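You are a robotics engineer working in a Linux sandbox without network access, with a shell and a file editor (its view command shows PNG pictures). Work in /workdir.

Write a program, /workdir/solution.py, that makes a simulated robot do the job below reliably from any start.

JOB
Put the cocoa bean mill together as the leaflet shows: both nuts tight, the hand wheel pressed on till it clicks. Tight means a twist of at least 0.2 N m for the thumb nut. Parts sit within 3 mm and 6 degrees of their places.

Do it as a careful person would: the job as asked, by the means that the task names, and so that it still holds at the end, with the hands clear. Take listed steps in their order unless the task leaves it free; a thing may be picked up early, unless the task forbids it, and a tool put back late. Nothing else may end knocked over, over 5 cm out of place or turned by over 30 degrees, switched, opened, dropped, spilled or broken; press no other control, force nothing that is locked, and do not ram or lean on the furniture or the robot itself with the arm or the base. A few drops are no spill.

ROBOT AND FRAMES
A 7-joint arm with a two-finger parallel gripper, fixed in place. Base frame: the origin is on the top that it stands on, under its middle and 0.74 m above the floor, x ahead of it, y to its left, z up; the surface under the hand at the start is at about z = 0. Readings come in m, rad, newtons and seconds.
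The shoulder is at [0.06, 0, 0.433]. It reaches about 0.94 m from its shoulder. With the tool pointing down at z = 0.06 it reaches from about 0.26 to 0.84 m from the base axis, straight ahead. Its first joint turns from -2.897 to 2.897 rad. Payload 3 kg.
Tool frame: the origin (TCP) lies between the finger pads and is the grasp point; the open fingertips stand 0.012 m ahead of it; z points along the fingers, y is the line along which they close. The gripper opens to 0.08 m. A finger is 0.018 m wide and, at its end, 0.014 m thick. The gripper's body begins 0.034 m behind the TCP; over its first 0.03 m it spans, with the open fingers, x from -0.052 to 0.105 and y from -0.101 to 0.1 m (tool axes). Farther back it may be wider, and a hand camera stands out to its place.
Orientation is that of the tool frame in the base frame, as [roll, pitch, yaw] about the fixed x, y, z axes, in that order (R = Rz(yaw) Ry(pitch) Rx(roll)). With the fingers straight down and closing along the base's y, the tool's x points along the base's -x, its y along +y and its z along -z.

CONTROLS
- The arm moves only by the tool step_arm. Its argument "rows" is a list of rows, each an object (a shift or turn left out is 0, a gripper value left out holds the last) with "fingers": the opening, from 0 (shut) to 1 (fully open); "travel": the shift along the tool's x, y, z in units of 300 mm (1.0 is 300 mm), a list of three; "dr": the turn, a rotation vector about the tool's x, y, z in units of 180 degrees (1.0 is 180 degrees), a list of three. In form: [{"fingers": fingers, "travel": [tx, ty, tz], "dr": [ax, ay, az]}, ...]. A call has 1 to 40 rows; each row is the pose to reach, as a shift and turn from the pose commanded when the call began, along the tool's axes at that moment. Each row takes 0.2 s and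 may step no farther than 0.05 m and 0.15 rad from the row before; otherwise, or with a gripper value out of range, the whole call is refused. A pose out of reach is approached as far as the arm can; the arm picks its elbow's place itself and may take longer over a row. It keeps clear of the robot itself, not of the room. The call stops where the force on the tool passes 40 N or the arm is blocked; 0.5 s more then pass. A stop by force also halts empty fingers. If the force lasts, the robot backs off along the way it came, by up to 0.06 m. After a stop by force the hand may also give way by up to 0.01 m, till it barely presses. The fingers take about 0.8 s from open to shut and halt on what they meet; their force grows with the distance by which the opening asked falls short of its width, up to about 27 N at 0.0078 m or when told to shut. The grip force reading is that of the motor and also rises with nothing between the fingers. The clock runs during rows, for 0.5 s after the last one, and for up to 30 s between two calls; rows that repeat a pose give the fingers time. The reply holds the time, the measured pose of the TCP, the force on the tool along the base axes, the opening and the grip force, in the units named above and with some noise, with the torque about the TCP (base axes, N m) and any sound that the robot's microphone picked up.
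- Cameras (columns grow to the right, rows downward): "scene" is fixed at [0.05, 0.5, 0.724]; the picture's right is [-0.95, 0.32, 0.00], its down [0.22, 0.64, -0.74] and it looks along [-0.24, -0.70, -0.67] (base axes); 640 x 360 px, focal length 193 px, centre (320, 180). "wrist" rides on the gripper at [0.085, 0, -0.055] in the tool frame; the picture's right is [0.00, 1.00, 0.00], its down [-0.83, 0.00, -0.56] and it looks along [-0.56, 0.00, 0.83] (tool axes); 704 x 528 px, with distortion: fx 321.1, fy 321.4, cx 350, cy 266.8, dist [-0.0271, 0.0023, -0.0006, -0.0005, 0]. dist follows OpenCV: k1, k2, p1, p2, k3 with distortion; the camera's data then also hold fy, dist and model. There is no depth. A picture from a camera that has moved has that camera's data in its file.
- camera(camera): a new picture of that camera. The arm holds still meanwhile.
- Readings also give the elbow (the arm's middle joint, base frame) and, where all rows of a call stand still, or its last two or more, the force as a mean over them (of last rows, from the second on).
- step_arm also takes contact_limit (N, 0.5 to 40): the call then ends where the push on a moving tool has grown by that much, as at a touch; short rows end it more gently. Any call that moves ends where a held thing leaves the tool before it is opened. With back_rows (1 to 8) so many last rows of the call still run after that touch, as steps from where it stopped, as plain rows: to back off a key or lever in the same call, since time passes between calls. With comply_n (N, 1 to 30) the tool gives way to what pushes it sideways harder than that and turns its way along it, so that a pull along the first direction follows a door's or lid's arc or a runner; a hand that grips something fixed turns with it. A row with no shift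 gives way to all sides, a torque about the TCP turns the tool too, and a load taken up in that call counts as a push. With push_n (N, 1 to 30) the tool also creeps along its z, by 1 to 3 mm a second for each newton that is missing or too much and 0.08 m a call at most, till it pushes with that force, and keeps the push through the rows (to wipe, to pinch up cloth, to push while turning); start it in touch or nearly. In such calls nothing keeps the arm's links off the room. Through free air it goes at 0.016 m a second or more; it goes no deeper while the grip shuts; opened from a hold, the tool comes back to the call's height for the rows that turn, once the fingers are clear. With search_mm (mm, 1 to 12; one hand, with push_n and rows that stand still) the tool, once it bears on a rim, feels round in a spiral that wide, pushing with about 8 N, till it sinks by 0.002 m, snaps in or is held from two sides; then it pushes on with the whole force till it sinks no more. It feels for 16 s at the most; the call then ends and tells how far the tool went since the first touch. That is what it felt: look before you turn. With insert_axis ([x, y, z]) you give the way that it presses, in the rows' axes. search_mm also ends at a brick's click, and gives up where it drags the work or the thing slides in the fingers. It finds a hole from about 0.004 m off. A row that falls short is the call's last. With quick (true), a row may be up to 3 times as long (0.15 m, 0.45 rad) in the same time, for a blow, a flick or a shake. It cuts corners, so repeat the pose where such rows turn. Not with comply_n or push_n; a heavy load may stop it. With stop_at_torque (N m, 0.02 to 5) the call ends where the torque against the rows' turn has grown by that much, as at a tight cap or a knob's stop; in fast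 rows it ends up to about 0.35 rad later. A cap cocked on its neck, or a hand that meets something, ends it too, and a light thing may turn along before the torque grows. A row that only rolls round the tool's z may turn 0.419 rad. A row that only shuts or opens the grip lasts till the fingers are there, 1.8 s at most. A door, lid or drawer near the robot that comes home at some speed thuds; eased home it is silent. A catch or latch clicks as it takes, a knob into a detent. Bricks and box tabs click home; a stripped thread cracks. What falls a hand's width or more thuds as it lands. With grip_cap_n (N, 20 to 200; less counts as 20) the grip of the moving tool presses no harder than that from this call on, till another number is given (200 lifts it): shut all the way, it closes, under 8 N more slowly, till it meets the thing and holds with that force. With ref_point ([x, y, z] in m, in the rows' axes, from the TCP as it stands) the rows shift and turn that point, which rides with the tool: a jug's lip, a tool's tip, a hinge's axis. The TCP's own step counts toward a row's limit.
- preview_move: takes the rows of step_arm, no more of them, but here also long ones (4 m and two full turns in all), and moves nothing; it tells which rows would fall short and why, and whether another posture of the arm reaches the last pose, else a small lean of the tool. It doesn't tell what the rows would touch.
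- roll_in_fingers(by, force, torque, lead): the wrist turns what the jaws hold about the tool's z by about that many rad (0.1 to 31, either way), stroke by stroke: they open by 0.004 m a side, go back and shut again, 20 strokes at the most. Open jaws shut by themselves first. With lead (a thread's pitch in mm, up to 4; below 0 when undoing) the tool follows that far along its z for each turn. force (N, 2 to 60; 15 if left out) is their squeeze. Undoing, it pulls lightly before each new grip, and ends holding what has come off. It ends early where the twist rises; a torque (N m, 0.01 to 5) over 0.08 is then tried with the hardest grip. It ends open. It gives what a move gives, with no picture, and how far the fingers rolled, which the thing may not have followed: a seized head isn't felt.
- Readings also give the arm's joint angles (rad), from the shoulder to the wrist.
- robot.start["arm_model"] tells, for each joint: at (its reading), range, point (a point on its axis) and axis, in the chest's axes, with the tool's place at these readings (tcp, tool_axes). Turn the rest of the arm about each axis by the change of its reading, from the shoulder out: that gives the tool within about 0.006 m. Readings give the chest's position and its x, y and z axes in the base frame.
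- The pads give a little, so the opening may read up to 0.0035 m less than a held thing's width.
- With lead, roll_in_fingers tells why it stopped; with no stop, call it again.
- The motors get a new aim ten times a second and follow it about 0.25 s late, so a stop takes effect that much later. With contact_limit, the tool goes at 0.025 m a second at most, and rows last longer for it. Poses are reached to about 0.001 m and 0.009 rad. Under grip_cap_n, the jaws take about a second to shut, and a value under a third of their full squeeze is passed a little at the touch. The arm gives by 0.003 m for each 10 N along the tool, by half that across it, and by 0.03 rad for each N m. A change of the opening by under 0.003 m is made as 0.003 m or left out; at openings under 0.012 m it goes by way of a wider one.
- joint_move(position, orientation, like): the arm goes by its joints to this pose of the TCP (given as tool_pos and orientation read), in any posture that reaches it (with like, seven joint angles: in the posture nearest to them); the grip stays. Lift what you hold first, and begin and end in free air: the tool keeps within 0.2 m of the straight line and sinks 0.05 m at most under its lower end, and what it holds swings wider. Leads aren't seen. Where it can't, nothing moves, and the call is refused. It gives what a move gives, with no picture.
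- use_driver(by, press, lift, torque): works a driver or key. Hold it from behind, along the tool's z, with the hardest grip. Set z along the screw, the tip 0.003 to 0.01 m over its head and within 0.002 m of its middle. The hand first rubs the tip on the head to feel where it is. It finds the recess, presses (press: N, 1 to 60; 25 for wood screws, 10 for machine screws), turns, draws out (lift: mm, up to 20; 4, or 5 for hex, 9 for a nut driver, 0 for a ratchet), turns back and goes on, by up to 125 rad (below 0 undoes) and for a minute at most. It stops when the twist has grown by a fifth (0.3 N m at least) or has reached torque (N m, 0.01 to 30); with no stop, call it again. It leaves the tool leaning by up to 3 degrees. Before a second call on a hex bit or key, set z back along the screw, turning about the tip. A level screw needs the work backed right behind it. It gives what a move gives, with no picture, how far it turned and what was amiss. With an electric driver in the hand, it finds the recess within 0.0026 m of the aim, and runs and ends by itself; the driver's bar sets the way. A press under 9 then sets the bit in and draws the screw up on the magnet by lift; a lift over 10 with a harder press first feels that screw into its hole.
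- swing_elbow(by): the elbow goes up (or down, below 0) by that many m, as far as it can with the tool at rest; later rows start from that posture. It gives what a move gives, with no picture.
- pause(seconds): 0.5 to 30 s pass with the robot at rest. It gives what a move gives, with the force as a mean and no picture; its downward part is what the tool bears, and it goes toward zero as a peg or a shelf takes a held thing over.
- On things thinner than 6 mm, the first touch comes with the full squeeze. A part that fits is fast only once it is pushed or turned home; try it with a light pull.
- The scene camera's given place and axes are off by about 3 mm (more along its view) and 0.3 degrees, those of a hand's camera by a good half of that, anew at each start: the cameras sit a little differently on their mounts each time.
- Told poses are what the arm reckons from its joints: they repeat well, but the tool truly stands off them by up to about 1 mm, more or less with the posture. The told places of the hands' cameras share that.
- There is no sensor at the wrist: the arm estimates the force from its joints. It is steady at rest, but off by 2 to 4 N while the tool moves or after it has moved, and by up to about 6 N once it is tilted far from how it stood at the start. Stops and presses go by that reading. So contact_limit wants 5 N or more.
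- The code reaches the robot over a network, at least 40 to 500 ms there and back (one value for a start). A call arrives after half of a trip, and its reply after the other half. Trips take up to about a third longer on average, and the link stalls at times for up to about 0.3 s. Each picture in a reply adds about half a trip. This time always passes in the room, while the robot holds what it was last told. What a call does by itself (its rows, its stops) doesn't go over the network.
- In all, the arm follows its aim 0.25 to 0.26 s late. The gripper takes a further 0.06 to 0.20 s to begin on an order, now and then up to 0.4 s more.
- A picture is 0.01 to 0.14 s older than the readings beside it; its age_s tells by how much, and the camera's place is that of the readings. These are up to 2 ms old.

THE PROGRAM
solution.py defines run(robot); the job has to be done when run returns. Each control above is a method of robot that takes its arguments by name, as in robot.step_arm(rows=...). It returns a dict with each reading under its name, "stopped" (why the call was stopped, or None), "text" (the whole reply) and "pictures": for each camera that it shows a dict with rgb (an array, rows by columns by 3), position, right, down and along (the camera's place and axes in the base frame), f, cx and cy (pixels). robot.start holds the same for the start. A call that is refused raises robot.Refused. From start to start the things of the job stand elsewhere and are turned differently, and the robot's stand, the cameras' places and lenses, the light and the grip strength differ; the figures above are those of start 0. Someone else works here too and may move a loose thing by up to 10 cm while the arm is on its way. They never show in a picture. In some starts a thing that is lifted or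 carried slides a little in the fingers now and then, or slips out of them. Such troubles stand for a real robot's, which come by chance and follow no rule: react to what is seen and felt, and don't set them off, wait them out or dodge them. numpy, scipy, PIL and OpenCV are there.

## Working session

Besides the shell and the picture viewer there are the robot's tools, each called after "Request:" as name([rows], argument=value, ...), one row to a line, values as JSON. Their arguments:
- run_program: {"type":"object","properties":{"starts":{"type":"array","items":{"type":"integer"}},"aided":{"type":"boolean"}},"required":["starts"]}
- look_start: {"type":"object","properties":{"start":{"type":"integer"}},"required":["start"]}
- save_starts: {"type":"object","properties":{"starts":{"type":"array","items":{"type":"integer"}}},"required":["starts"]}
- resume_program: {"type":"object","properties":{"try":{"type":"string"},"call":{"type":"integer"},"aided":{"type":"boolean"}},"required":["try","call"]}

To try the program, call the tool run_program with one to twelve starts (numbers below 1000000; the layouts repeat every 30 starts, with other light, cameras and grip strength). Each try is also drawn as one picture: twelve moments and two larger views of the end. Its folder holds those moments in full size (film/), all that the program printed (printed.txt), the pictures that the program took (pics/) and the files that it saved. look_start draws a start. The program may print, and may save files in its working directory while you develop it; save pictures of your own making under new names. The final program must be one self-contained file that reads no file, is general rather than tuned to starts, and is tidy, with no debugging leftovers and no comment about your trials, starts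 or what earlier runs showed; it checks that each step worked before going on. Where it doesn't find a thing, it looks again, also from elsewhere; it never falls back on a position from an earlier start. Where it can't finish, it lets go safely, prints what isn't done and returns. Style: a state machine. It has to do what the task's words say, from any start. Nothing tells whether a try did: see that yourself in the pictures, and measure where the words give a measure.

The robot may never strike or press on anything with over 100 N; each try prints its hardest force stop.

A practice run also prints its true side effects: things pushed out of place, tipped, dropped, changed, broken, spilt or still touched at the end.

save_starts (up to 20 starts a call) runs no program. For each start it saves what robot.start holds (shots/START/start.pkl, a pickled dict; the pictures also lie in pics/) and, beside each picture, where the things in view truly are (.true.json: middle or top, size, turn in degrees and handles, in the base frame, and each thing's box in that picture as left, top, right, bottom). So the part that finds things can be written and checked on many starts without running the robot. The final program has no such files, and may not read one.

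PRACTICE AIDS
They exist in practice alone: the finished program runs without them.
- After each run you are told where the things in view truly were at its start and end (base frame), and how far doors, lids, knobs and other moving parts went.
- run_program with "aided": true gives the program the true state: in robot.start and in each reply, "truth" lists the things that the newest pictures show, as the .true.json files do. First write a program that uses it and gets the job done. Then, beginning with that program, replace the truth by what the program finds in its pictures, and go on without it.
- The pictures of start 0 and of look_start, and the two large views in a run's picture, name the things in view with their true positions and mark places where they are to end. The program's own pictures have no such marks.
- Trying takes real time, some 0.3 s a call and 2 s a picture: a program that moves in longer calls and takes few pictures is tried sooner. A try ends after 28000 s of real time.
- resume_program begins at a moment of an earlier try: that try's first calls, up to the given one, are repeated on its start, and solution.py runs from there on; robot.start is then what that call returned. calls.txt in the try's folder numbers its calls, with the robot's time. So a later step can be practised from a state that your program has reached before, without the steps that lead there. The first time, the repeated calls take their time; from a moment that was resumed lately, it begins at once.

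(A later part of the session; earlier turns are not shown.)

```bash
cd /workdir && cut -c1-260 runs/020_start46/log.txt | head -420
```

```text
[find_mill] left bearing block t=0 #0 real 0 
   #1 joint_move  -> [  0.3 -61.2 420.5] F[-0.7  0.8  0.4] w80.0 
[find_leaflet] left bearing block t=3 #2 real 5 
[calibrate] left bearing block t=3 #2 real 5 
   #3 joint_move  -> [ 42.1  42.5 160.4] F[-1.   0.6 -1.2] w80.0 
   #4 pause  -> [ 42.1  42.5 160.5] F[-1.   0.5 -1.2] w80.0 
   #6 joint_move  -> [-43.   42.2 159.6] F[ 0.   2.  -0.3] w80.0 
   #7 pause  -> [-43.   42.2 159.5] F[ 0.1  2.  -0.3] w80.0 
   #9 joint_move  -> [-42.5 -43.  159.7] F[-0.6  1.8 -0.6] w80.0 
   #10 pause  -> [-42.5 -42.8 159.7] F[-0.7  1.8 -0.6] w80.0 
   #12 joint_move  -> [ 42.1 -42.1 159.7] F[-1.2  1.  -0.3] w80.0 
   #13 pause  -> [ 42.  -42.1 159.8] F[-1.2  0.9 -0.3] w80.0 
   p005 calibrate 0.63 n8081 at [ 0.5 -1.   0. ] moved [ 0.5 -1.   0. ] rot [ 0.  0. -0.]
[survey] left bearing block t=31 #14 real 27 
   #15 joint_move  -> [-300.6   21.1  401.1] F[ 0.   1.9 -0.2] w80.0 
   #17 joint_move  -> [  0.9  20.6 399.8] F[-1.9  1.  -1.3] w80.0 
   #19 joint_move  -> [ 299.9 -101.2  400.7] F[-0.1  2.3 -0.7] w80.0 
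[choose] left bearing block t=43 #20 real 39 
[approach] left bearing block t=43 #20 real 39 
   #21 step_arm  -> [ 299.9 -101.2  400.7] F[-0.2  2.4 -0.5] w28.1 
   #22 joint_move  -> [-147.5 -190.   142.9] F[-1.4  1.2 -0.5] w28.1 
   #23 pause  -> [-147.4 -189.9  142.9] F[-1.4  1.3 -0.6] w28.1 
   p009 see_thing 0.66 n216 at [-148. -190.    0.] moved [-0.5 -0.4  0. ] rot [ 0.  0. -0.]
   #25 step_arm {'contact_limit': 10} -> [-148.4 -189.5   48.7] F[ 0.5  1.8 -0.3] w28.1 
   #26 pause  -> [-148.5 -189.5   48.5] F[ 0.5  1.9 -0.5] w28.1 
   p010 see_thing 0.64 n327 at [-148.1 -189.9    0. ] moved [-0.2  0.1  0. ] rot [ 0.  0. -0.]
[pick] left bearing block t=59 #27 real 50 
   #28 step_arm {'contact_limit': 8} -> [-148.1 -189.9   17.6] F[-1.   0.6  0.2] w28.1 
   #29 step_arm  -> [-148.  -189.9   17.7] F[-0.5  1.1  1.4] w15.8 
   #30 step_arm  -> [-148.4 -190.4   48.1] F[ 0.7  1.6 -0.8] w15.8 
   #31 step_arm  -> [-147.5 -190.2  143.4] F[-1.7 -0.5 -2.5] w15.8 
   p011 see_held 0.84 n258 at [ 0.1  0.2 17.1] moved [ 0.1  0.2 -0.6] rot [-0.1 -0.2 -0.1]
[carry] left bearing block t=66 #32 real 60 
   #33 joint_move  -> [-51.1   0.2 181.7] F[ 0.1  1.5 -1.3] w15.8 
   #34 joint_move  -> [-50.7  -0.3 142. ] F[-0.8  1.  -1.6] w15.8 
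   #35 step_arm {'contact_limit': 10} -> [-51.7   0.1 138.8] F[ 0.   1.6 -0.7] w15.8 
[line_up] left bearing block t=73 #35 real 71 
   #36 step_arm {'contact_limit': 10} -> [-51.6   0.3 139.8] F[-0.5  1.9 -0.3] w15.8 
   #37 pause  -> [-51.6   0.1 139.6] F[-0.4  1.8 -0.4] w15.8 
   p012 see_held 0.77 n258 at [ 0.2  0.2 17. ] moved [ 0.1  0.  -0.1] rot [-0.1  0.1  0. ]
   p012 see_mill 0.56 n1791 at [ 0.1 -0.2 -0.2] moved [ 0.1 -0.2 -0.2] rot [0.  0.  0.1]
   #39 step_arm {'contact_limit': 10} -> [-50.6  -1.5 129.7] F[ 0.2  2.5 -2.5] w15.8 
   #40 pause  -> [-50.5  -1.4 130.4] F[-0.5  2.2 -2.3] w15.8 
   p013 see_held 0.77 n258 at [ 0.3  0.2 17. ] moved [ 0. -0. -0.] rot [-0.  0.  0.]
   p013 see_mill 0.58 n1855 at [ 0.7  0.1 -0.2] moved [0.5 0.3 0. ] rot [-0. -0. -0.]
[insert] left bearing block t=78 #41 real 81 
   #42 step_arm {'contact_limit': 10} -> [-50.4  -0.5  79.5] F[-1.   1.4  3.4] w15.8 
   depth left 0.9
[release] left bearing block t=82 #42 real 86 
   #43 step_arm  -> [-50.4  -0.7  79.5] F[-0.5  1.8 -0.9] w20.9 
   #44 step_arm  -> [-51.7  -0.8 137.3] F[ 0.   2.2 -0.1] w20.9 
   #45 step_arm  -> [-50.1  -0.5 142.5] F[-0.9  1.   0.4] w20.9 
[check] left bearing block t=87 #45 real 91 
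   #46 pause  -> [-50.2  -0.5 142.2] F[-0.8  1.1  0.4] w20.9 
   p014 check 0.86 n208 at [-50.4   0.6  63.1] moved [0.6 0.9 0.4] rot [ 0.6 -0.3  0.2]
[choose] right bearing block t=88 #47 real 92 
[approach] right bearing block t=88 #47 real 93 
   #48 step_arm  -> [-50.2  -0.5 142.2] F[-0.7  1.1  0.3] w77.8 
   #49 joint_move  -> [-20.  153.2 182.2] F[-0.9  1.7  0.8] w77.8 
   #50 joint_move  -> [-19.5 153.4 142.9] F[-0.1  1.2  1.1] w77.8 
   #51 pause  -> [-19.8 153.4 143. ] F[0.  1.1 0.7] w77.8 
   p015 see_thing 0.79 n253 at [-21.1 152.    0. ] moved [-0.7 -1.2  0. ] rot [0.  0.  0.1]
   #53 step_arm {'contact_limit': 10} -> [-21.9 151.7  46.9] F[-1.3  0.7  0.3] w77.8 
   #54 pause  -> [-21.8 151.6  47.1] F[-1.3  0.7  0.3] w77.8 
   p016 see_thing 0.86 n420 at [-21.3 151.9   0. ] moved [-0.2 -0.1  0. ] rot [ 0.   0.  -0.1]
[pick] right bearing block t=105 #55 real 104 
   #56 step_arm {'contact_limit': 8} -> [-21.3 152.6  18. ] F[-1.6  0.7  0.9] w77.8 
   #57 step_arm  -> [-21.2 152.6  18.1] F[-1.8  0.4  1. ] w65.6 
   #58 step_arm  -> [-22.3 151.8  47.3] F[-2.1  0.6 -1.4] w65.6 
   #59 step_arm  -> [-21.3 152.7 141.8] F[-1.3 -1.2 -1.8] w65.6 
   p017 see_held 0.69 n419 at [ 0.4  0.3 17.6] moved [-0.2  0.3 -0.5] rot [-0.1 -0.2  0.1]
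[set_down] right bearing block t=112 #60 real 112 
   #61 joint_move  -> [-139.9 -300.5  182.6] F[ 0.   1.5 -0.6] w65.6 
   #62 joint_move  -> [-138.9 -300.3  141.9] F[-1.8  0.4 -0.5] w65.6 
   #63 step_arm {'contact_limit': 6} -> [-140.3 -300.3   18.1] F[ 0.   0.2 -1.2] w65.6 stops so far: 1, the hardest at 44 N | stopped in row 26: the force on the tool passed its limit at 44 N (the readings are from after the stop); the commanded pose is now th
   #64 step_arm  -> [-140.2 -300.4   18.1] F[-0.2  0.4  0. ] w73.6 stops so far: 1, the hardest at 44 N
   #65 step_arm  -> [-140.7 -300.4   47.5] F[-0.9  0.1 -0.7] w73.6 stops so far: 1, the hardest at 44 N
   #66 step_arm  -> [-138.9 -300.   142.6] F[-1.3  2.9 -1.8] w73.6 stops so far: 1, the hardest at 44 N
[choose] right bearing block t=127 #66 real 128 
[approach] right bearing block t=127 #66 real 129 
   #67 step_arm  -> [-138.8 -300.2  142.6] F[-1.2  2.8 -1.8] w27.5 stops so far: 1, the hardest at 44 N
   #68 joint_move  -> [-140.6 -300.3  142.7] F[-0.8  2.2  0.5] w27.5 stops so far: 1, the hardest at 44 N
   #69 pause  -> [-140.6 -300.3  142.7] F[-0.8  2.2  0.4] w27.5 stops so far: 1, the hardest at 44 N
   p018 see_thing 0.92 n216 at [-140.9 -299.7    0. ] moved [-0.2  0.6  0. ] rot [ 0.   0.  -0.3]
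   #71 step_arm {'contact_limit': 10} -> [-140.9 -299.7   48.9] F[-0.9  2.3 -0.4] w27.5 stops so far: 1, the hardest at 44 N
   #72 pause  -> [-141.  -299.7   48.7] F[-0.6  2.1 -0.3] w27.5 stops so far: 1, the hardest at 44 N
   p019 see_thing 0.71 n326 at [-140.8 -299.6    0. ] moved [0.2 0.1 0. ] rot [0.  0.  0.1]
[pick] right bearing block t=140 #73 real 139 
   #74 step_arm {'contact_limit': 8} -> [-141.  -299.9   18.6] F[-1.5  0.9  1.1] w27.5 stops so far: 1, the hardest at 44 N
   #75 step_arm  -> [-141.1 -299.9   18.3] F[-2.3  1.6  2. ] w15.8 stops so far: 1, the hardest at 44 N
   #76 step_arm  -> [-141.4 -300.1   48. ] F[-1.2  1.8 -1.8] w15.8 stops so far: 1, the hardest at 44 N
   #77 step_arm  -> [-140.8 -299.6  143.2] F[-0.4 -0.2 -0.8] w15.8 stops so far: 1, the hardest at 44 N
   p020 see_held 0.76 n258 at [-0.1  0.2 17.7] moved [-0.3  0.2 -0.6] rot [-0.1 -0.1  0.1]
[carry] right bearing block t=147 #78 real 147 
   #79 joint_move  -> [ 51.5   0.1 182.1] F[ 0.   1.  -1.1] w15.8 stops so far: 1, the hardest at 44 N
   #80 joint_move  -> [ 51.2  -0.6 142.8] F[-0.9  1.2 -1.9] w15.8 stops so far: 1, the hardest at 44 N
   #81 step_arm {'contact_limit': 10} -> [ 51.5   0.3 139.6] F[-1.6 -0.4 -1. ] w15.8 stops so far: 1, the hardest at 44 N
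[line_up] right bearing block t=153 #81 real 155 
   #82 step_arm {'contact_limit': 10} -> [ 51.5   0.1 139.2] F[-2.3 -1.1 -1.8] w15.8 stops so far: 1, the hardest at 44 N
   #83 pause  -> [ 51.4   0.2 139.2] F[-2.2 -1.  -1.7] w15.8 stops so far: 1, the hardest at 44 N
   p021 see_held 0.76 n256 at [ 0.1  0.3 17.5] moved [ 0.3  0.1 -0.2] rot [-0.1  0.1 -0. ]
   p021 see_mill 0.60 n1783 at [-0.1 -0.2  0.1] moved [-0.1 -0.2  0.1] rot [-0.1  0.1  0. ]
   #85 step_arm {'contact_limit': 10} -> [ 51.1   0.2 131.4] F[-0.1  0.1 -2.3] w15.8 stops so far: 1, the hardest at 44 N
   #86 pause  -> [ 50.8   0.1 131.2] F[-0.6 -0.1 -2.3] w15.8 stops so far: 1, the hardest at 44 N
   p022 see_held 0.77 n258 at [ 0.2  0.3 17.5] moved [ 0.  0. -0.] rot [-0. -0. -0.]
   p022 see_mill 0.62 n1810 at [-0.1 -0.3  0.3] moved [-0.1 -0.1  0.2] rot [-0.  0.  0.]
[insert] right bearing block t=158 #87 real 164 
   #88 step_arm {'contact_limit': 10} -> [51.7  0.5 80.2] F[-1.5 -1.8  2.7] w15.8 stops so far: 1, the hardest at 44 N
   depth left 0.7
[release] right bearing block t=162 #88 real 169 
   #89 step_arm  -> [51.6  0.5 80.1] F[-0.4  0.4 -1.2] w20.8 stops so far: 1, the hardest at 44 N
   #90 step_arm  -> [ 50.8  -0.1 137.2] F[-0.9  1.2 -1.3] w20.8 stops so far: 1, the hardest at 44 N
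   #91 step_arm  -> [ 52.1   0.4 143.2] F[ 0.3  1.1 -1.4] w20.8 stops so far: 1, the hardest at 44 N
[check] right bearing block t=167 #91 real 173 
   #92 pause  -> [ 52.1   0.3 143.1] F[ 0.2  1.2 -1.4] w20.8 stops so far: 1, the hardest at 44 N
   p023 check 0.70 n207 at [51.5 -0.1 63.2] moved [ 0.2 -0.5  0.7] rot [-0.8 -0.1  0.2]
[choose] drive roller t=168 #93 real 175 
[approach] drive roller t=168 #93 real 175 
   #94 step_arm  -> [ 51.8  -0.4 143.1] F[-0.4  1.5 -1.3] w61.9 stops so far: 1, the hardest at 44 N
   #95 joint_move  -> [-260.6   35.8  164.4] F[-0.5  2.   0. ] w61.9 stops so far: 1, the hardest at 44 N
   #96 pause  -> [-260.    35.9  164.4] F[-0.4  2.   0. ] w61.9 stops so far: 1, the hardest at 44 N
   p024 see_thing 0.73 n266 at [-261.1   35.8   27. ] moved [-0.7 -0.6  0. ] rot [ 0.   0.  -0.1]
   #98 step_arm {'contact_limit': 10} -> [-261.4   36.1   78.8] F[-0.6  0.7 -0.9] w61.9 stops so far: 1, the hardest at 44 N
   #99 pause  -> [-261.5   36.1   78.9] F[-0.6  0.8 -0.9] w61.9 stops so far: 1, the hardest at 44 N
   p025 see_thing 0.79 n401 at [-261.2   36.    27. ] moved [-0.2  0.2  0. ] rot [ 0.   0.  -0.1]
[pick] drive roller t=180 #100 real 185 
   #101 step_arm {'contact_limit': 8} -> [-261.6   36.4   48.7] F[-1.   2.7 -0.6] w61.9 stops so far: 1, the hardest at 44 N
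   #102 step_arm  -> [-261.9   36.1   48.5] F[ 0.   2.6 -0.8] w49.9 stops so far: 1, the hardest at 44 N
   #103 step_arm  -> [-261.5   36.5   78.3] F[-0.1  0.9 -5.1] w49.8 stops so far: 1, the hardest at 44 N
   #104 step_arm  -> [-261.6   34.7  164.5] F[-0.4  2.4 -5.5] w49.8 stops so far: 1, the hardest at 44 N
   p026 see_held 0.73 n355 at [ 0.3  0.3 20.7] moved [ 0.6  0.3 -0.8] rot [0.1 0.7 0.1]
[carry] drive roller t=187 #105 real 193 
   #106 joint_move  -> [  0.5 -18.7 203.2] F[-1.   0.5 -5.1] w49.8 stops so far: 1, the hardest at 44 N
   #107 joint_move  -> [ -0.3 -18.2 163.7] F[-1.8  1.7 -4.3] w49.8 stops so far: 1, the hardest at 44 N
   #108 step_arm {'contact_limit': 10} -> [  1.  -18.2 119.2] F[ 0.   0.1 -4.8] w49.8 stops so far: 1, the hardest at 44 N
[line_up] drive roller t=194 #108 real 200 
   #109 step_arm {'contact_limit': 10} -> [ -0.4 -18.1 118.8] F[ 0.1 -0.1 -4.8] w49.8 stops so far: 1, the hardest at 44 N
   #110 pause  -> [ -0.3 -18.  118.8] F[ 0.1 -0.1 -4.8] w49.8 stops so far: 1, the hardest at 44 N
   p027 see_held 0.68 n355 at [ 0.3  0.3 20.7] moved [-0. -0. -0.] rot [-0.1 -0.  -0.1]
   p027 see_mill 0.62 n1275 at [ 0.2  0.1 -0.1] moved [ 0.2  0.1 -0.1] rot [ 0.1 -0.  -0. ]
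   #112 step_arm {'contact_limit': 10} -> [  0.1 -18.5 110.9] F[ 0.7  0.9 -4.8] w49.8 stops so far: 1, the hardest at 44 N
   #113 pause  -> [ -0.  -18.5 110.9] F[ 0.7  0.9 -4.8] w49.8 stops so far: 1, the hardest at 44 N
   p028 see_held 0.67 n354 at [ 0.3  0.3 20.7] moved [ 0. -0.  0.] rot [-0.   0.3 -0.1]
   p028 see_mill 0.60 n1290 at [ 0.1  0.1 -0. ] moved [-0.1 -0.   0.1] rot [ 0. -0.  0.]
[insert] drive roller t=199 #114 real 208 
   #115 step_arm {'contact_limit': 10} -> [ -0.2 -18.2  95.7] F[-0.5 -1.  -3.8] w49.8 stops so far: 1, the hardest at 44 N | stopped in row 4: the force on the tool changed by as much as was asked; the commanded pose now lies on the row's line, as far along as
   depth left 0.5
[release] drive roller t=202 #115 real 211 
   #116 step_arm  -> [  0.1 -17.3  95.7] F[-0.3 -0.8  0.1] w54.8 stops so far: 1, the hardest at 44 N
   #117 step_arm  -> [  0.3 -17.7 119.3] F[-0.9  2.7 -0.5] w54.8 stops so far: 1, the hardest at 44 N
   #118 step_arm  -> [ -0.7 -18.5 163.3] F[-0.5  1.  -0.1] w54.8 stops so far: 1, the hardest at 44 N
[check] drive roller t=206 #118 real 215 
   #119 pause  -> [ -0.3 -18.5 163.3] F[-0.5  1.3 -0.1] w54.8 stops so far: 1, the hardest at 44 N
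   p029 check 0.70 n335 at [  0.2 -18.1  74.8] moved [ 0.7  0.1 -0.3] rot [ 0.1 -0.1 -0. ]
[choose] idle roller t=207 #120 real 217 
[approach] idle roller t=207 #120 real 218 
   #121 step_arm  -> [ -0.3 -18.5 163.2] F[-0.5  1.2  0. ] w61.8 stops so far: 1, the hardest at 44 N
   #122 joint_move  -> [-229.4   94.3  164.9] F[-1.   0.9 -0.9] w61.8 stops so far: 1, the hardest at 44 N
   #123 pause  -> [-229.    94.2  164.7] F[-0.9  0.9 -0.9] w61.8 stops so far: 1, the hardest at 44 N
   p030 see_thing 0.75 n234 at [-229.5   94.3   27. ] moved [-0.4  0.1  0. ] rot [ 0.   0.  -0.2]
   #125 step_arm {'contact_limit': 10} -> [-229.4   94.2   77.9] F[ 1.2  1.5 -1. ] w61.8 stops so far: 1, the hardest at 44 N
   #126 pause  -> [-229.7   94.3   78. ] F[ 1.2  1.6 -1. ] w61.8 stops so far: 1, the hardest at 44 N
   p031 see_thing 0.81 n367 at [-229.6   94.1   27. ] moved [-0.1 -0.2  0. ] rot [0.  0.  0.1]
[pick] idle roller t=219 #127 real 227 
   #128 step_arm {'contact_limit': 8} -> [-229.1   94.5   48.8] F[ 0.6 -0.2 -0.3] w61.8 stops so far: 1, the hardest at 44 N
   #129 step_arm  -> [-229.3   94.2   48.7] F[ 1.  -0.3  0.7] w49.9 stops so far: 1, the hardest at 44 N
   #130 step_arm  -> [-230.2   94.2   78. ] F[-0.8  0.4 -5.4] w49.8 stops so far: 1, the hardest at 44 N
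   #131 step_arm  -> [-229.    93.5  164.5] F[-0.4  1.3 -3.5] w49.8 stops so far: 1, the hardest at 44 N
   p032 see_held 0.89 n314 at [ 0.6  0.3 21. ] moved [ 0.3  0.3 -0.7] rot [-0.   0.3 -0. ]
[carry] idle roller t=227 #132 real 236 
   #133 joint_move  -> [  0.5  18.2 204.2] F[-0.6  1.9 -3.1] w49.8 stops so far: 1, the hardest at 44 N
   #134 joint_move  -> [  0.3  19.3 163.5] F[-1.4  1.3 -4.4] w49.8 stops so far: 1, the hardest at 44 N
   #135 step_arm {'contact_limit': 10} -> [  0.1  18.4 120.1] F[-0.4  0.5 -5.2] w49.8 stops so far: 1, the hardest at 44 N
[line_up] idle roller t=233 #135 real 244 
   #136 step_arm {'contact_limit': 10} -> [  0.2  18.5 119.4] F[ 0.3  0.5 -5.6] w49.8 stops so far: 1, the hardest at 44 N
   #137 pause  -> [  0.2  18.5 119.5] F[ 0.3  0.5 -5.6] w49.8 stops so far: 1, the hardest at 44 N
   p033 see_held 0.81 n288 at [ 0.6  0.3 21. ] moved [ 0.   0.  -0.1] rot [-0.1  0.3 -0. ]
   p033 see_mill 0.45 n1730 at [-0.4 -0.5 -0. ] moved [-0.4 -0.5 -0. ] rot [-0.  0. -0.]
   #139 step_arm {'contact_limit': 10} -> [ -0.1  19.  111. ] F[-0.1  1.4 -5.5] w49.8 stops so far: 1, the hardest at 44 N
   #140 pause  -> [ -0.1  19.  111.1] F[-0.1  1.4 -5.5] w49.8 stops so far: 1, the hardest at 44 N
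   p034 see_held 0.70 n275 at [ 0.4  0.3 21.1] moved [-0.1  0.   0.1] rot [-0.  0.  0.]
   p034 see_mill 0.49 n1809 at [-0.1 -0.4  0.1] moved [0.3 0.1 0.1] rot [-0.1 -0.   0. ]
< truncated lines 183-233 >
...ar: 1, the hardest at 44 N
   #176 joint_move  -> [ -74.8 -128.3  141.8] F[ 0.4  1.  -0.1] w28.4 stops so far: 1, the hardest at 44 N
   #177 pause  -> [ -75.  -128.1  141.8] F[0.3 1.  0. ] w28.4 stops so far: 1, the hardest at 44 N
   p042 see_thing 0.94 n120 at [ -75.1 -128.7    0. ] moved [-0.3 -0.2  0. ] rot [ 0.  0. -0.]
   #179 step_arm {'contact_limit': 10} -> [ -75.6 -129.5   47.9] F[-1.2 -0.1  0.7] w28.4 stops so far: 1, the hardest at 44 N
   #180 pause  -> [ -75.3 -129.8   48. ] F[-1.  -0.3  0.6] w28.4 stops so far: 1, the hardest at 44 N
   p043 see_thing 0.88 n185 at [ -75.  -128.7    0. ] moved [ 0.1 -0.1  0. ] rot [0. 0. 0.]
[pick] right clamp bar t=298 #181 real 310 
   #182 step_arm {'contact_limit': 8} -> [ -76.  -128.8   17.5] F[ 0.1 -0.6 -0.8] w28.4 stops so far: 1, the hardest at 44 N
   #183 step_arm  -> [ -76.  -128.8   17.6] F[ 0.1 -0.4 -0.8] w15.4 stops so far: 1, the hardest at 44 N
   #184 step_arm  -> [ -76.  -128.7   47.4] F[-0.3  1.9 -0.2] w15.4 stops so far: 1, the hardest at 44 N
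   #185 step_arm  -> [ -74.7 -128.8  142.3] F[ 0.1  1.6 -1.5] w15.4 stops so far: 1, the hardest at 44 N
   p044 see_held 0.94 n152 at [-6.4  0.3 17. ] moved [-1.3  0.3  0.1] rot [-0.1 -0.6 -0. ]
[carry] right clamp bar t=305 #186 real 317 
   #187 joint_move  -> [ 51.2   0.7 183.3] F[-0.1 -0.1 -1.3] w15.4 stops so far: 1, the hardest at 44 N
   #188 joint_move  -> [ 51.    0.2 142.9] F[-0.7 -0.4 -1.6] w15.4 stops so far: 1, the hardest at 44 N
   #189 step_arm {'contact_limit': 10} -> [ 51.6  -0.2 140.5] F[-0.3 -1.4 -1.8] w15.4 stops so far: 1, the hardest at 44 N
[line_up] right clamp bar t=311 #189 real 323 
   #190 step_arm {'contact_limit': 10} -> [ 51.6  -0.4 140.1] F[ 0.  -0.9 -2. ] w15.4 stops so far: 1, the hardest at 44 N
   #191 pause  -> [ 51.5  -0.2 140. ] F[ 0.1 -0.9 -1.9] w15.4 stops so far: 1, the hardest at 44 N
   p045 see_held 0.93 n152 at [-6.4  0.3 16.9] moved [-0.   0.  -0.1] rot [ 0.  -0.2 -0. ]
   p045 see_mill 0.57 n1147 at [ 0.  -0.4  0.1] moved [ 0.  -0.4  0.1] rot [-0.1  0.  -0. ]
   #193 step_arm {'contact_limit': 10} -> [ 51.    0.8 131.6] F[-0.4 -0.5 -1.4] w15.4 stops so far: 1, the hardest at 44 N
   #194 pause  -> [ 50.9   0.8 131.1] F[-0.5 -0.3 -1.2] w15.4 stops so far: 1, the hardest at 44 N
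   p046 see_held 0.90 n154 at [-6.4  0.3 16.9] moved [ 0. -0.  0.] rot [ 0.  -0.1 -0. ]
   p046 see_mill 0.61 n1187 at [-0.2 -0.5  0. ] moved [-0.2 -0.1 -0.1] rot [-0.2  0.  -0.1]
[insert] right clamp bar t=316 #195 real 331 
   #196 step_arm {'contact_limit': 10} -> [ 51.9   0.2 108.1] F[-1.4 -0.3 -0.9] w15.4 stops so far: 1, the hardest at 44 N | stopped in row 8: the force on the tool changed by as much as was asked; the commanded pose now lies on the row's line, as far along as
   depth left 10.3
[release] right clamp bar t=319 #196 real 333 
   #197 step_arm  -> [ 51.8   0.4 109. ] F[-1.5  0.  -0.4] w21.4 stops so far: 1, the hardest at 44 N
   #198 step_arm  -> [ 51.2  -0.8 139.9] F[-1.2  0.5 -0.7] w21.4 stops so far: 1, the hardest at 44 N
   #199 step_arm  -> [ 51.8   0.7 143.3] F[-1.5  0.3 -0.6] w21.4 stops so far: 1, the hardest at 44 N
[check] right clamp bar t=323 #199 real 336 
   #200 pause  -> [ 51.8   0.6 143.2] F[-1.5  0.4 -0.7] w21.4 stops so far: 1, the hardest at 44 N
   p047 check 0.76 n158 at [51.8  1.7 83.1] moved [ 0.2  1.7 -6.9] rot [-0.5 -0.5 -1.8]
[choose] hand wheel t=324 #201 real 338 
[approach] hand wheel t=324 #201 real 339 
   #202 step_arm  -> [ 51.8   0.6 143.2] F[-1.5  0.4 -0.7] w69.2 stops so far: 1, the hardest at 44 N
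   #203 joint_move  -> [299.8  69.3 187.2] F[-0.1  1.5  1.3] w69.2 stops so far: 1, the hardest at 44 N
   #204 joint_move  -> [299.5  69.  147.9] F[-0.2  1.7  0. ] w69.2 stops so far: 1, the hardest at 44 N
   #205 pause  -> [299.4  69.1 147.9] F[0.3 2.  0.3] w69.2 stops so far: 1, the hardest at 44 N
   p048 see_thing 0.94 n96 at [298.7  68.3   0. ] moved [-0.6 -0.6  0. ] rot [ 0.  0. -0.]
   #207 step_arm {'contact_limit': 10} -> [298.4  68.1  52.4] F[-1.   0.4 -0.4] w69.2 stops so far: 1, the hardest at 44 N
   #208 pause  -> [298.5  68.   52.5] F[-1.1  0.3 -0.4] w69.2 stops so far: 1, the hardest at 44 N
   p049 see_thing 0.81 n144 at [298.9  68.3   0. ] moved [ 0.2 -0.   0. ] rot [ 0.   0.  -0.2]
[pick] hand wheel t=340 #209 real 350 
   #210 step_arm {'contact_limit': 8} -> [298.6  67.7  22.8] F[0.5 0.3 0.3] w69.2 stops so far: 1, the hardest at 44 N
   #211 step_arm  -> [298.6  67.5  22.6] F[0.3 0.2 0.3] w57.2 stops so far: 1, the hardest at 44 N
   #212 step_arm  -> [298.1  67.8  52.4] F[-1.4  0.2 -1.6] w57.2 stops so far: 1, the hardest at 44 N
   #213 step_arm  -> [298.   67.8 147.7] F[-0.4  0.7 -0.5] w57.2 stops so far: 1, the hardest at 44 N
   p050 see_held 0.74 n124 at [-15.7   0.   16.1] moved [-0.4  0.  -0.5] rot [-0.   0.6  0. ]
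[carry] hand wheel t=347 #214 real 357 
   #215 joint_move  -> [298.1  68.  186.7] F[ 0.6  0.6 -0.4] w57.2 stops so far: 1, the hardest at 44 N
   REFUSED joint_move it found no way there; nothing moved
   #216 joint_move  -> [219.8  81.9 166.7] F[ 0.4 -0.4 -0.7] w57.2 stops so far: 1, the hardest at 44 N
   #217 joint_move  -> [115.5 -18.  177.7] F[1.6 0.1 0.6] w57.2 stops so far: 1, the hardest at 44 N
   #218 step_arm {'contact_limit': 10} -> [115.8 -18.2  74.6] F[ 1.9 -0.8  0.2] w57.2 stops so far: 1, the hardest at 44 N
[line_up] hand wheel t=363 #218 real 375 
   #219 step_arm {'contact_limit': 10} -> [115.9 -18.2  74.7] F[ 1.9 -0.9  0.2] w57.2 stops so far: 1, the hardest at 44 N
   #220 pause  -> [115.9 -18.2  74.7] F[ 1.9 -0.9  0.2] w57.2 stops so far: 1, the hardest at 44 N
   p051 see_held 0.62 n122 at [-15.8   0.   16. ] moved [-0.1 -0.  -0.1] rot [ 0.  -0.6  0. ]
   p051 see_mill 0.63 n376 at [-0.3 -0.5  0.3] moved [-0.3 -0.5  0.3] rot [-0. -0. -0.]
   #222 step_arm {'contact_limit': 10} -> [106.7 -19.4  75.5] F[ 1.2 -0.1  0.6] w57.2 stops so far: 1, the hardest at 44 N
   #223 pause  -> [106.7 -19.   75.8] F[ 0.9 -0.7  0.3] w57.2 stops so far: 1, the hardest at 44 N
   p052 see_held 0.62 n123 at [-16.1   0.1  16.1] moved [-0.3  0.   0. ] rot [-0.  -0.5  0. ]
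   p052 see_mill 0.58 n399 at [-0.1 -0.3  0.1] moved [ 0.1  0.2 -0.2] rot [ 0. -0.  0.]
[insert] hand wheel t=368 #224 real 383 
   #225 step_arm {'contact_limit': 10} -> [ 85.5 -18.8  75.4] F[ 4.3 -0.4 -1.1] w57.2 heard: snap | stops so far: 1, the hardest at 44 N
   depth left -1.1
[press] hand wheel t=370 #225 real 386 
   depth left -1.1
[release] hand wheel t=370 #225 real 386 
   #226 step_arm  -> [ 84.6 -18.7  75.3] F[ 0.5 -0.7 -0.2] w62.2 stops so far: 1, the hardest at 44 N
   #227 step_arm  -> [115.2 -17.8  75.6] F[3.2 1.2 0.7] w62.2 stops so far: 1, the hardest at 44 N
   #228 step_arm  -> [116.5 -18.8 177.6] F[-0.2  0.2 -1. ] w62.2 stops so far: 1, the hardest at 44 N
[check] hand wheel t=375 #228 real 391 
   #229 pause  -> [116.5 -18.6 177.3] F[ 0.1  0.3 -0.9] w62.2 stops so far: 1, the hardest at 44 N
   p053 check 0.90 n217 at [ 63.1 -18.5  74.3] moved [ 0.2  0.  -0.9] rot [ 0.  -0.3 -0.1]
[choose] bean hopper t=377 #230 real 393 
[survey] bean hopper t=377 #230 real 393 the part was not found
   #231 joint_move  -> [-250.   -28.9  400.7] F[-0.2  0.7  0.1] w62.2 stops so far: 1, the hardest at 44 N
   #233 joint_move  -> [ 50.5 -28.7 400.7] F[-1.   1.3 -1. ] w62.2 stops so far: 1, the hardest at 44 N
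   #235 joint_move  -> [ 278.9 -100.4  399.1] F[-1.   1.  -0.6] w62.2 stops so far: 1, the hardest at 44 N
[choose] bean hopper t=387 #236 real 403 
[approach] bean hopper t=387 #236 real 403 
   #237 step_arm  -> [ 278.7 -100.1  399.1] F[-1.   1.  -0.6] w23.2 stops so far: 1, the hardest at 44 N
   #238 joint_move  -> [  94.5 -237.2  230.1] F[ 0.3 -0.2 -0.6] w23.2 stops so far: 1, the hardest at 44 N
   #239 pause  -> [  94.6 -237.1  230.1] F[ 0.3  0.  -0.6] w23.2 stops so far: 1, the hardest at 44 N
   p057 see_thing 0.59 n636 at [  94.3 -237.4    0. ] moved [-0.8 -0.5  0. ] rot [ 0.  0. -0.]
   #241 step_arm {'contact_limit': 10} -> [  94.5 -237.4  135. ] F[-0.7  0.6  0.8] w23.2 stops so far: 1, the hardest at 44 N
   #242 pause  -> [  94.4 -237.3  135.1] F[-0.6  0.6  0.8] w23.2 stops so far: 1, the hardest at 44 N
   p058 see_thing 0.59 n941 at [  94.  -237.5    0. ] moved [-0.2 -0.1  0. ] rot [0.  0.  0.1]
[pick] bean hopper t=401 #243 real 414 
   #244 step_arm {'contact_limit': 8} -> [  93.9 -237.4  105.2] F[-0.3 -0.1  0.1] w23.2 stops so far: 1, the hardest at 44 N
   #245 step_arm  -> [  93.9 -237.3  105.3] F[-0.5  0.5  0.8] w11.8 stops so far: 1, the hardest at 44 N
   #246 step_arm  -> [  93.3 -237.2  135.1] F[-0.3 -0.9 -2.4] w11.8 stops so far: 1, the hardest at 44 N
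   #247 step_arm  -> [  93.3 -238.4  230. ] F[ 1.2  0.3 -2.1] w11.8 stops so far: 1, the hardest at 44 N
   p059 see_held 0.61 n1023 at [ -1.1   0.4 105.2] moved [ 0.   0.4 -0.1] rot [-0.1 -0.1  0.3]
[carry] bean hopper t=408 #248 real 422 
   #249 joint_move  -> [  0.6  -0.1 270.1] F[ 0.3 -0.2 -1.8] w11.8 stops so far: 1, the hardest at 44 N
   #250 joint_move  -> [  0.4  -0.3 230.6] F[ 1.6  2.  -1.5] w11.8 stops so far: 1, the hardest at 44 N
   #251 step_arm {'contact_limit': 10} -> [  0.4  -0.4 204. ] F[1.1 0.9 0.1] w11.8 stops so far: 1, the hardest at 44 N
[line_up] bean hopper t=414 #251 real 429 
   #252 step_arm {'contact_limit': 10} -> [  0.4  -0.4 204.1] F[1.  0.9 0. ] w11.8 stops so far: 1, the hardest at 44 N
   #253 pause  -> [  0.4  -0.4 204.1] F[1.1 0.9 0. ] w11.8 stops so far: 1, the hardest at 44 N
   p060 see_held 0.64 n1023 at [ -1.2   0.4 105.2] moved [-0.1 -0.  -0. ] rot [ 0. -0. -0.]
   p060 see_mill 0.64 n657 at [0.1 0.2 0. ] moved [0.1 0.2 0. ] rot [0.  0.1 0. ]
   #255 step_arm {'contact_limit': 10} -> [ -0.3   0.8 195.5] F[ 1.1  0.9 -1.2] w11.8 stops so far: 1, the hardest at 44 N
   #256 pause  -> [ -0.3   0.7 195.7] F[ 1.   0.9 -1.3] w11.8 stops so far: 1, the hardest at 44 N
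   p061 see_held 0.62 n1024 at [ -1.2   0.5 105.2] moved [-0.   0.1  0. ] rot [-0.1 -0.  -0.1]
   p061 see_mill 0.64 n697 at [0.  0.1 0.2] moved [-0.1 -0.1  0.2] rot [ 0.  0. -0.]
[insert] bean hopper t=420 #257 real 439 
   #258 step_arm {'contact_limit': 10} -> [  1.1   0.3 149.3] F[-1.4  0.7  1.8] w11.8 stops so far: 1, the hardest at 44 N
   depth left -0.2
[release] bean hopper t=424 #258 real 443 
   #259 step_arm  -> [  1.    0.2 149.4] F[-0.2  1.3 -0.8] w16.8 stops so far: 1, the hardest at 44 N
   #260 step_arm  -> [  0.4  -0.1 202.3] F[ 1.2  1.7 -0.4] w16.8 stops so far: 1, the hardest at 44 N
   #261 step_arm  -> [  1.3   0.2 230.6] F[ 0.2  0.5 -0.5] w16.8 stops so far: 1, the hardest at 44 N
[check] bean hopper t=429 #261 real 447 
   #262 pause  -> [  1.    0.1 230.4] F[ 0.8  0.4 -0.6] w16.8 stops so far: 1, the hardest at 44 N
   p062 check 0.71 n694 at [ 0.8  1.  43.8] moved [-0.4  0.5 -0. ] rot [0.2 0.3 0. ]
[choose] nib pan t=430 #263 real 449 
[approach] nib pan t=430 #263 real 449 
   #264 step_arm  -> [  1.    0.1 230.3] F[ 0.9  0.3 -0.7] w28.8 stops so far: 1, the hardest at 44 N
   #265 joint_move  -> [ 302.3 -160.3  144.3] F[ 0.6  1.2 -0.1] w28.8 stops so far: 1, the hardest at 44 N
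   #266 pause  -> [ 302.3 -160.1  144.3] F[0.8 1.2 0.1] w28.8 stops so far: 1, the hardest at 44 N
   p063 see_thing 0.69 n491 at [ 357.5 -133.5    0. ] moved [-0.9 -0.4  0. ] rot [0.  0.  0.1]
   #268 step_arm {'contact_limit': 10} -> [ 300.8 -161.    49.9] F[ 0.5 -0.1 -0.2] w28.8 stops so far: 1, the hardest at 44 N
   #269 pause  -> [ 300.7 -161.    49.8] F[0.3 0.2 0. ] w28.8 stops so far: 1, the hardest at 44 N
   p064 see_thing 0.49 n320 at [ 359.  -132.4    0. ] moved [1.5 1.1 0. ] rot [0.  0.  0.3]
[pick] nib pan t=442 #270 real 458 
   #271 step_arm {'contact_limit': 8} -> [ 303.5 -159.9   19.7] F[-0.3  0.8 -0.3] w28.8 stops so far: 1, the hardest at 44 N
   #272 step_arm  -> [ 303.  -160.    19.3] F[-0.4  1.4  0.1] w18.0 stops so far: 1, the hardest at 44 N
   #273 step_arm  -> [ 302.2 -160.    49.3] F[ 1.   0.2 -0.2] w18.0 stops so far: 1, the hardest at 44 N
   #274 step_arm  -> [ 302.8 -160.1  144.7] F[ 0.9  0.9 -2.6] w18.0 stops so far: 1, the hardest at 44 N
   p065 see_held 0.59 n227 at [-55.6   0.2  31.1] moved [ 1.6  0.2 -0.6] rot [-0.   1.1 -0.1]
[carry] nib pan t=450 #275 real 467 
   #276 joint_move  -> [   0.2 -178.3  303.2] F[-0.4 -0.6 -1.8] w18.0 stops so far: 1, the hardest at 44 N
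   #277 joint_move  -> [   0.1 -177.5  142.8] F[1.5 0.5 0.2] w18.0 stops so far: 1, the hardest at 44 N
   #278 step_arm {'contact_limit': 10} -> [  -0.3 -178.5   23.6] F[-0.4  1.3 -0.4] w18.0 stops so far: 1, the hardest at 44 N
[line_up] nib pan t=461 #278 real 479 
   #279 step_arm {'contact_limit': 10} -> [  -0.4 -178.4   23.4] F[ 0.   1.5 -1.2] w18.0 stops so far: 1, the hardest at 44 N
   #280 pause  -> [  -0.4 -178.4   23.4] F[ 0.   1.4 -1.2] w18.0 stops so far: 1, the hardest at 44 N
   p066 see_held 0.64 n221 at [-59.4   0.4  32.7] moved [-3.8  0.2  1.6] rot [-0.2 -0.8 -0. ]
   p066 see_mill 0.94 n64 at [0.1 0.2 0.6] moved [0.1 0.2 0.6] rot [-0.  0. -0.]
   #282 step_arm {'contact_limit': 10} -> [   0.9 -171.7   26.2] F[-0.6  1.  -1. ] w18.0 stops so far: 1, the hardest at 44 N
   #283 pause  -> [   0.7 -172.    25.9] F[-0.6  1.1 -1.1] w18.0 stops so far: 1, the hardest at 44 N
   p067 see_held 0.63 n221 at [-58.6   0.   32.5] moved [ 0.8 -0.4 -0.3] rot [0.1 0.1 0.1]
   p067 see_mill 0.92 n64 at [-0.1  0.1  0.4] moved [-0.2 -0.1 -0.2] rot [ 0. -0.  0.]
[insert] nib pan t=466 #284 real 487 
   #285 step_arm {'contact_limit': 10} -> [   0.2 -102.3   25.4] F[-0.4  0.9 -1. ] w18.0 stops so far: 1, the hardest at 44 N
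   depth left 39.3
[leave_halfway] nib pan t=470 #285 real 493 
   #286 step_arm  -> [  -0.1 -102.4   25.3] F[-0.7  1.1  0. ] w22.0 stops so far: 1, the hardest at 44 N
   #287 step_arm  -> [  -1.3 -177.4   25.6] F[ 0.4 -0.7 -0.6] w22.0 stops so far: 1, the hardest at 44 N
   #288 step_arm  -> [   0.4 -178.7  143.3] F[ 0.1  0.8 -0.2] w22.0 stops so far: 1, the hardest at 44 N
[push_home] nib pan t=476 #288 real 497 
   #289 step_arm  -> [   0.7 -178.5  143.2] F[ 0.2  1.  -0.2] w0.0 stops so far: 1, the hardest at 44 N
   #290 joint_move  -> [  -0.3 -137.6  140.3] F[-1.6 -0.2 -0.1] w0.0 stops so far: 1, the hardest at 44 N
   #291 step_arm {'contact_limit': 10} -> [   0.7 -138.8   28.2] F[ 1.3  0.4 -0.2] w0.0 stops so far: 1, the hardest at 44 N
   #292 step_arm {'contact_limit': 8} -> [  0.1 -82.5  28.9] F[ 0.  -3.7 -0.5] w0.0 stops so far: 1, the hardest at 44 N
   #293 step_arm  -> [  -0.  -137.3   29. ] F[ 0.2  0.9 -1.5] w0.0 stops so far: 1, the hardest at 44 N
   #294 step_arm  -> [  -0.4 -138.6  140.2] F[1.4 1.4 1.5] w0.0 stops so far: 1, the hardest at 44 N
[check] nib pan t=491 #294 real 508 
   #295 pause  -> [  -0.3 -138.5  139.7] F[1.5 1.4 1.8] w0.0 stops so far: 1, the hardest at 44 N
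   p068 check 0.55 n154 at [-0.5  4.2  6.9] moved [-0.5  3.2  1.3] rot [1.2 0.1 0.2]
[choose]  t=492 #296 real 510 
[finish]  t=492 #296 real 510 
The mill is put together.
```

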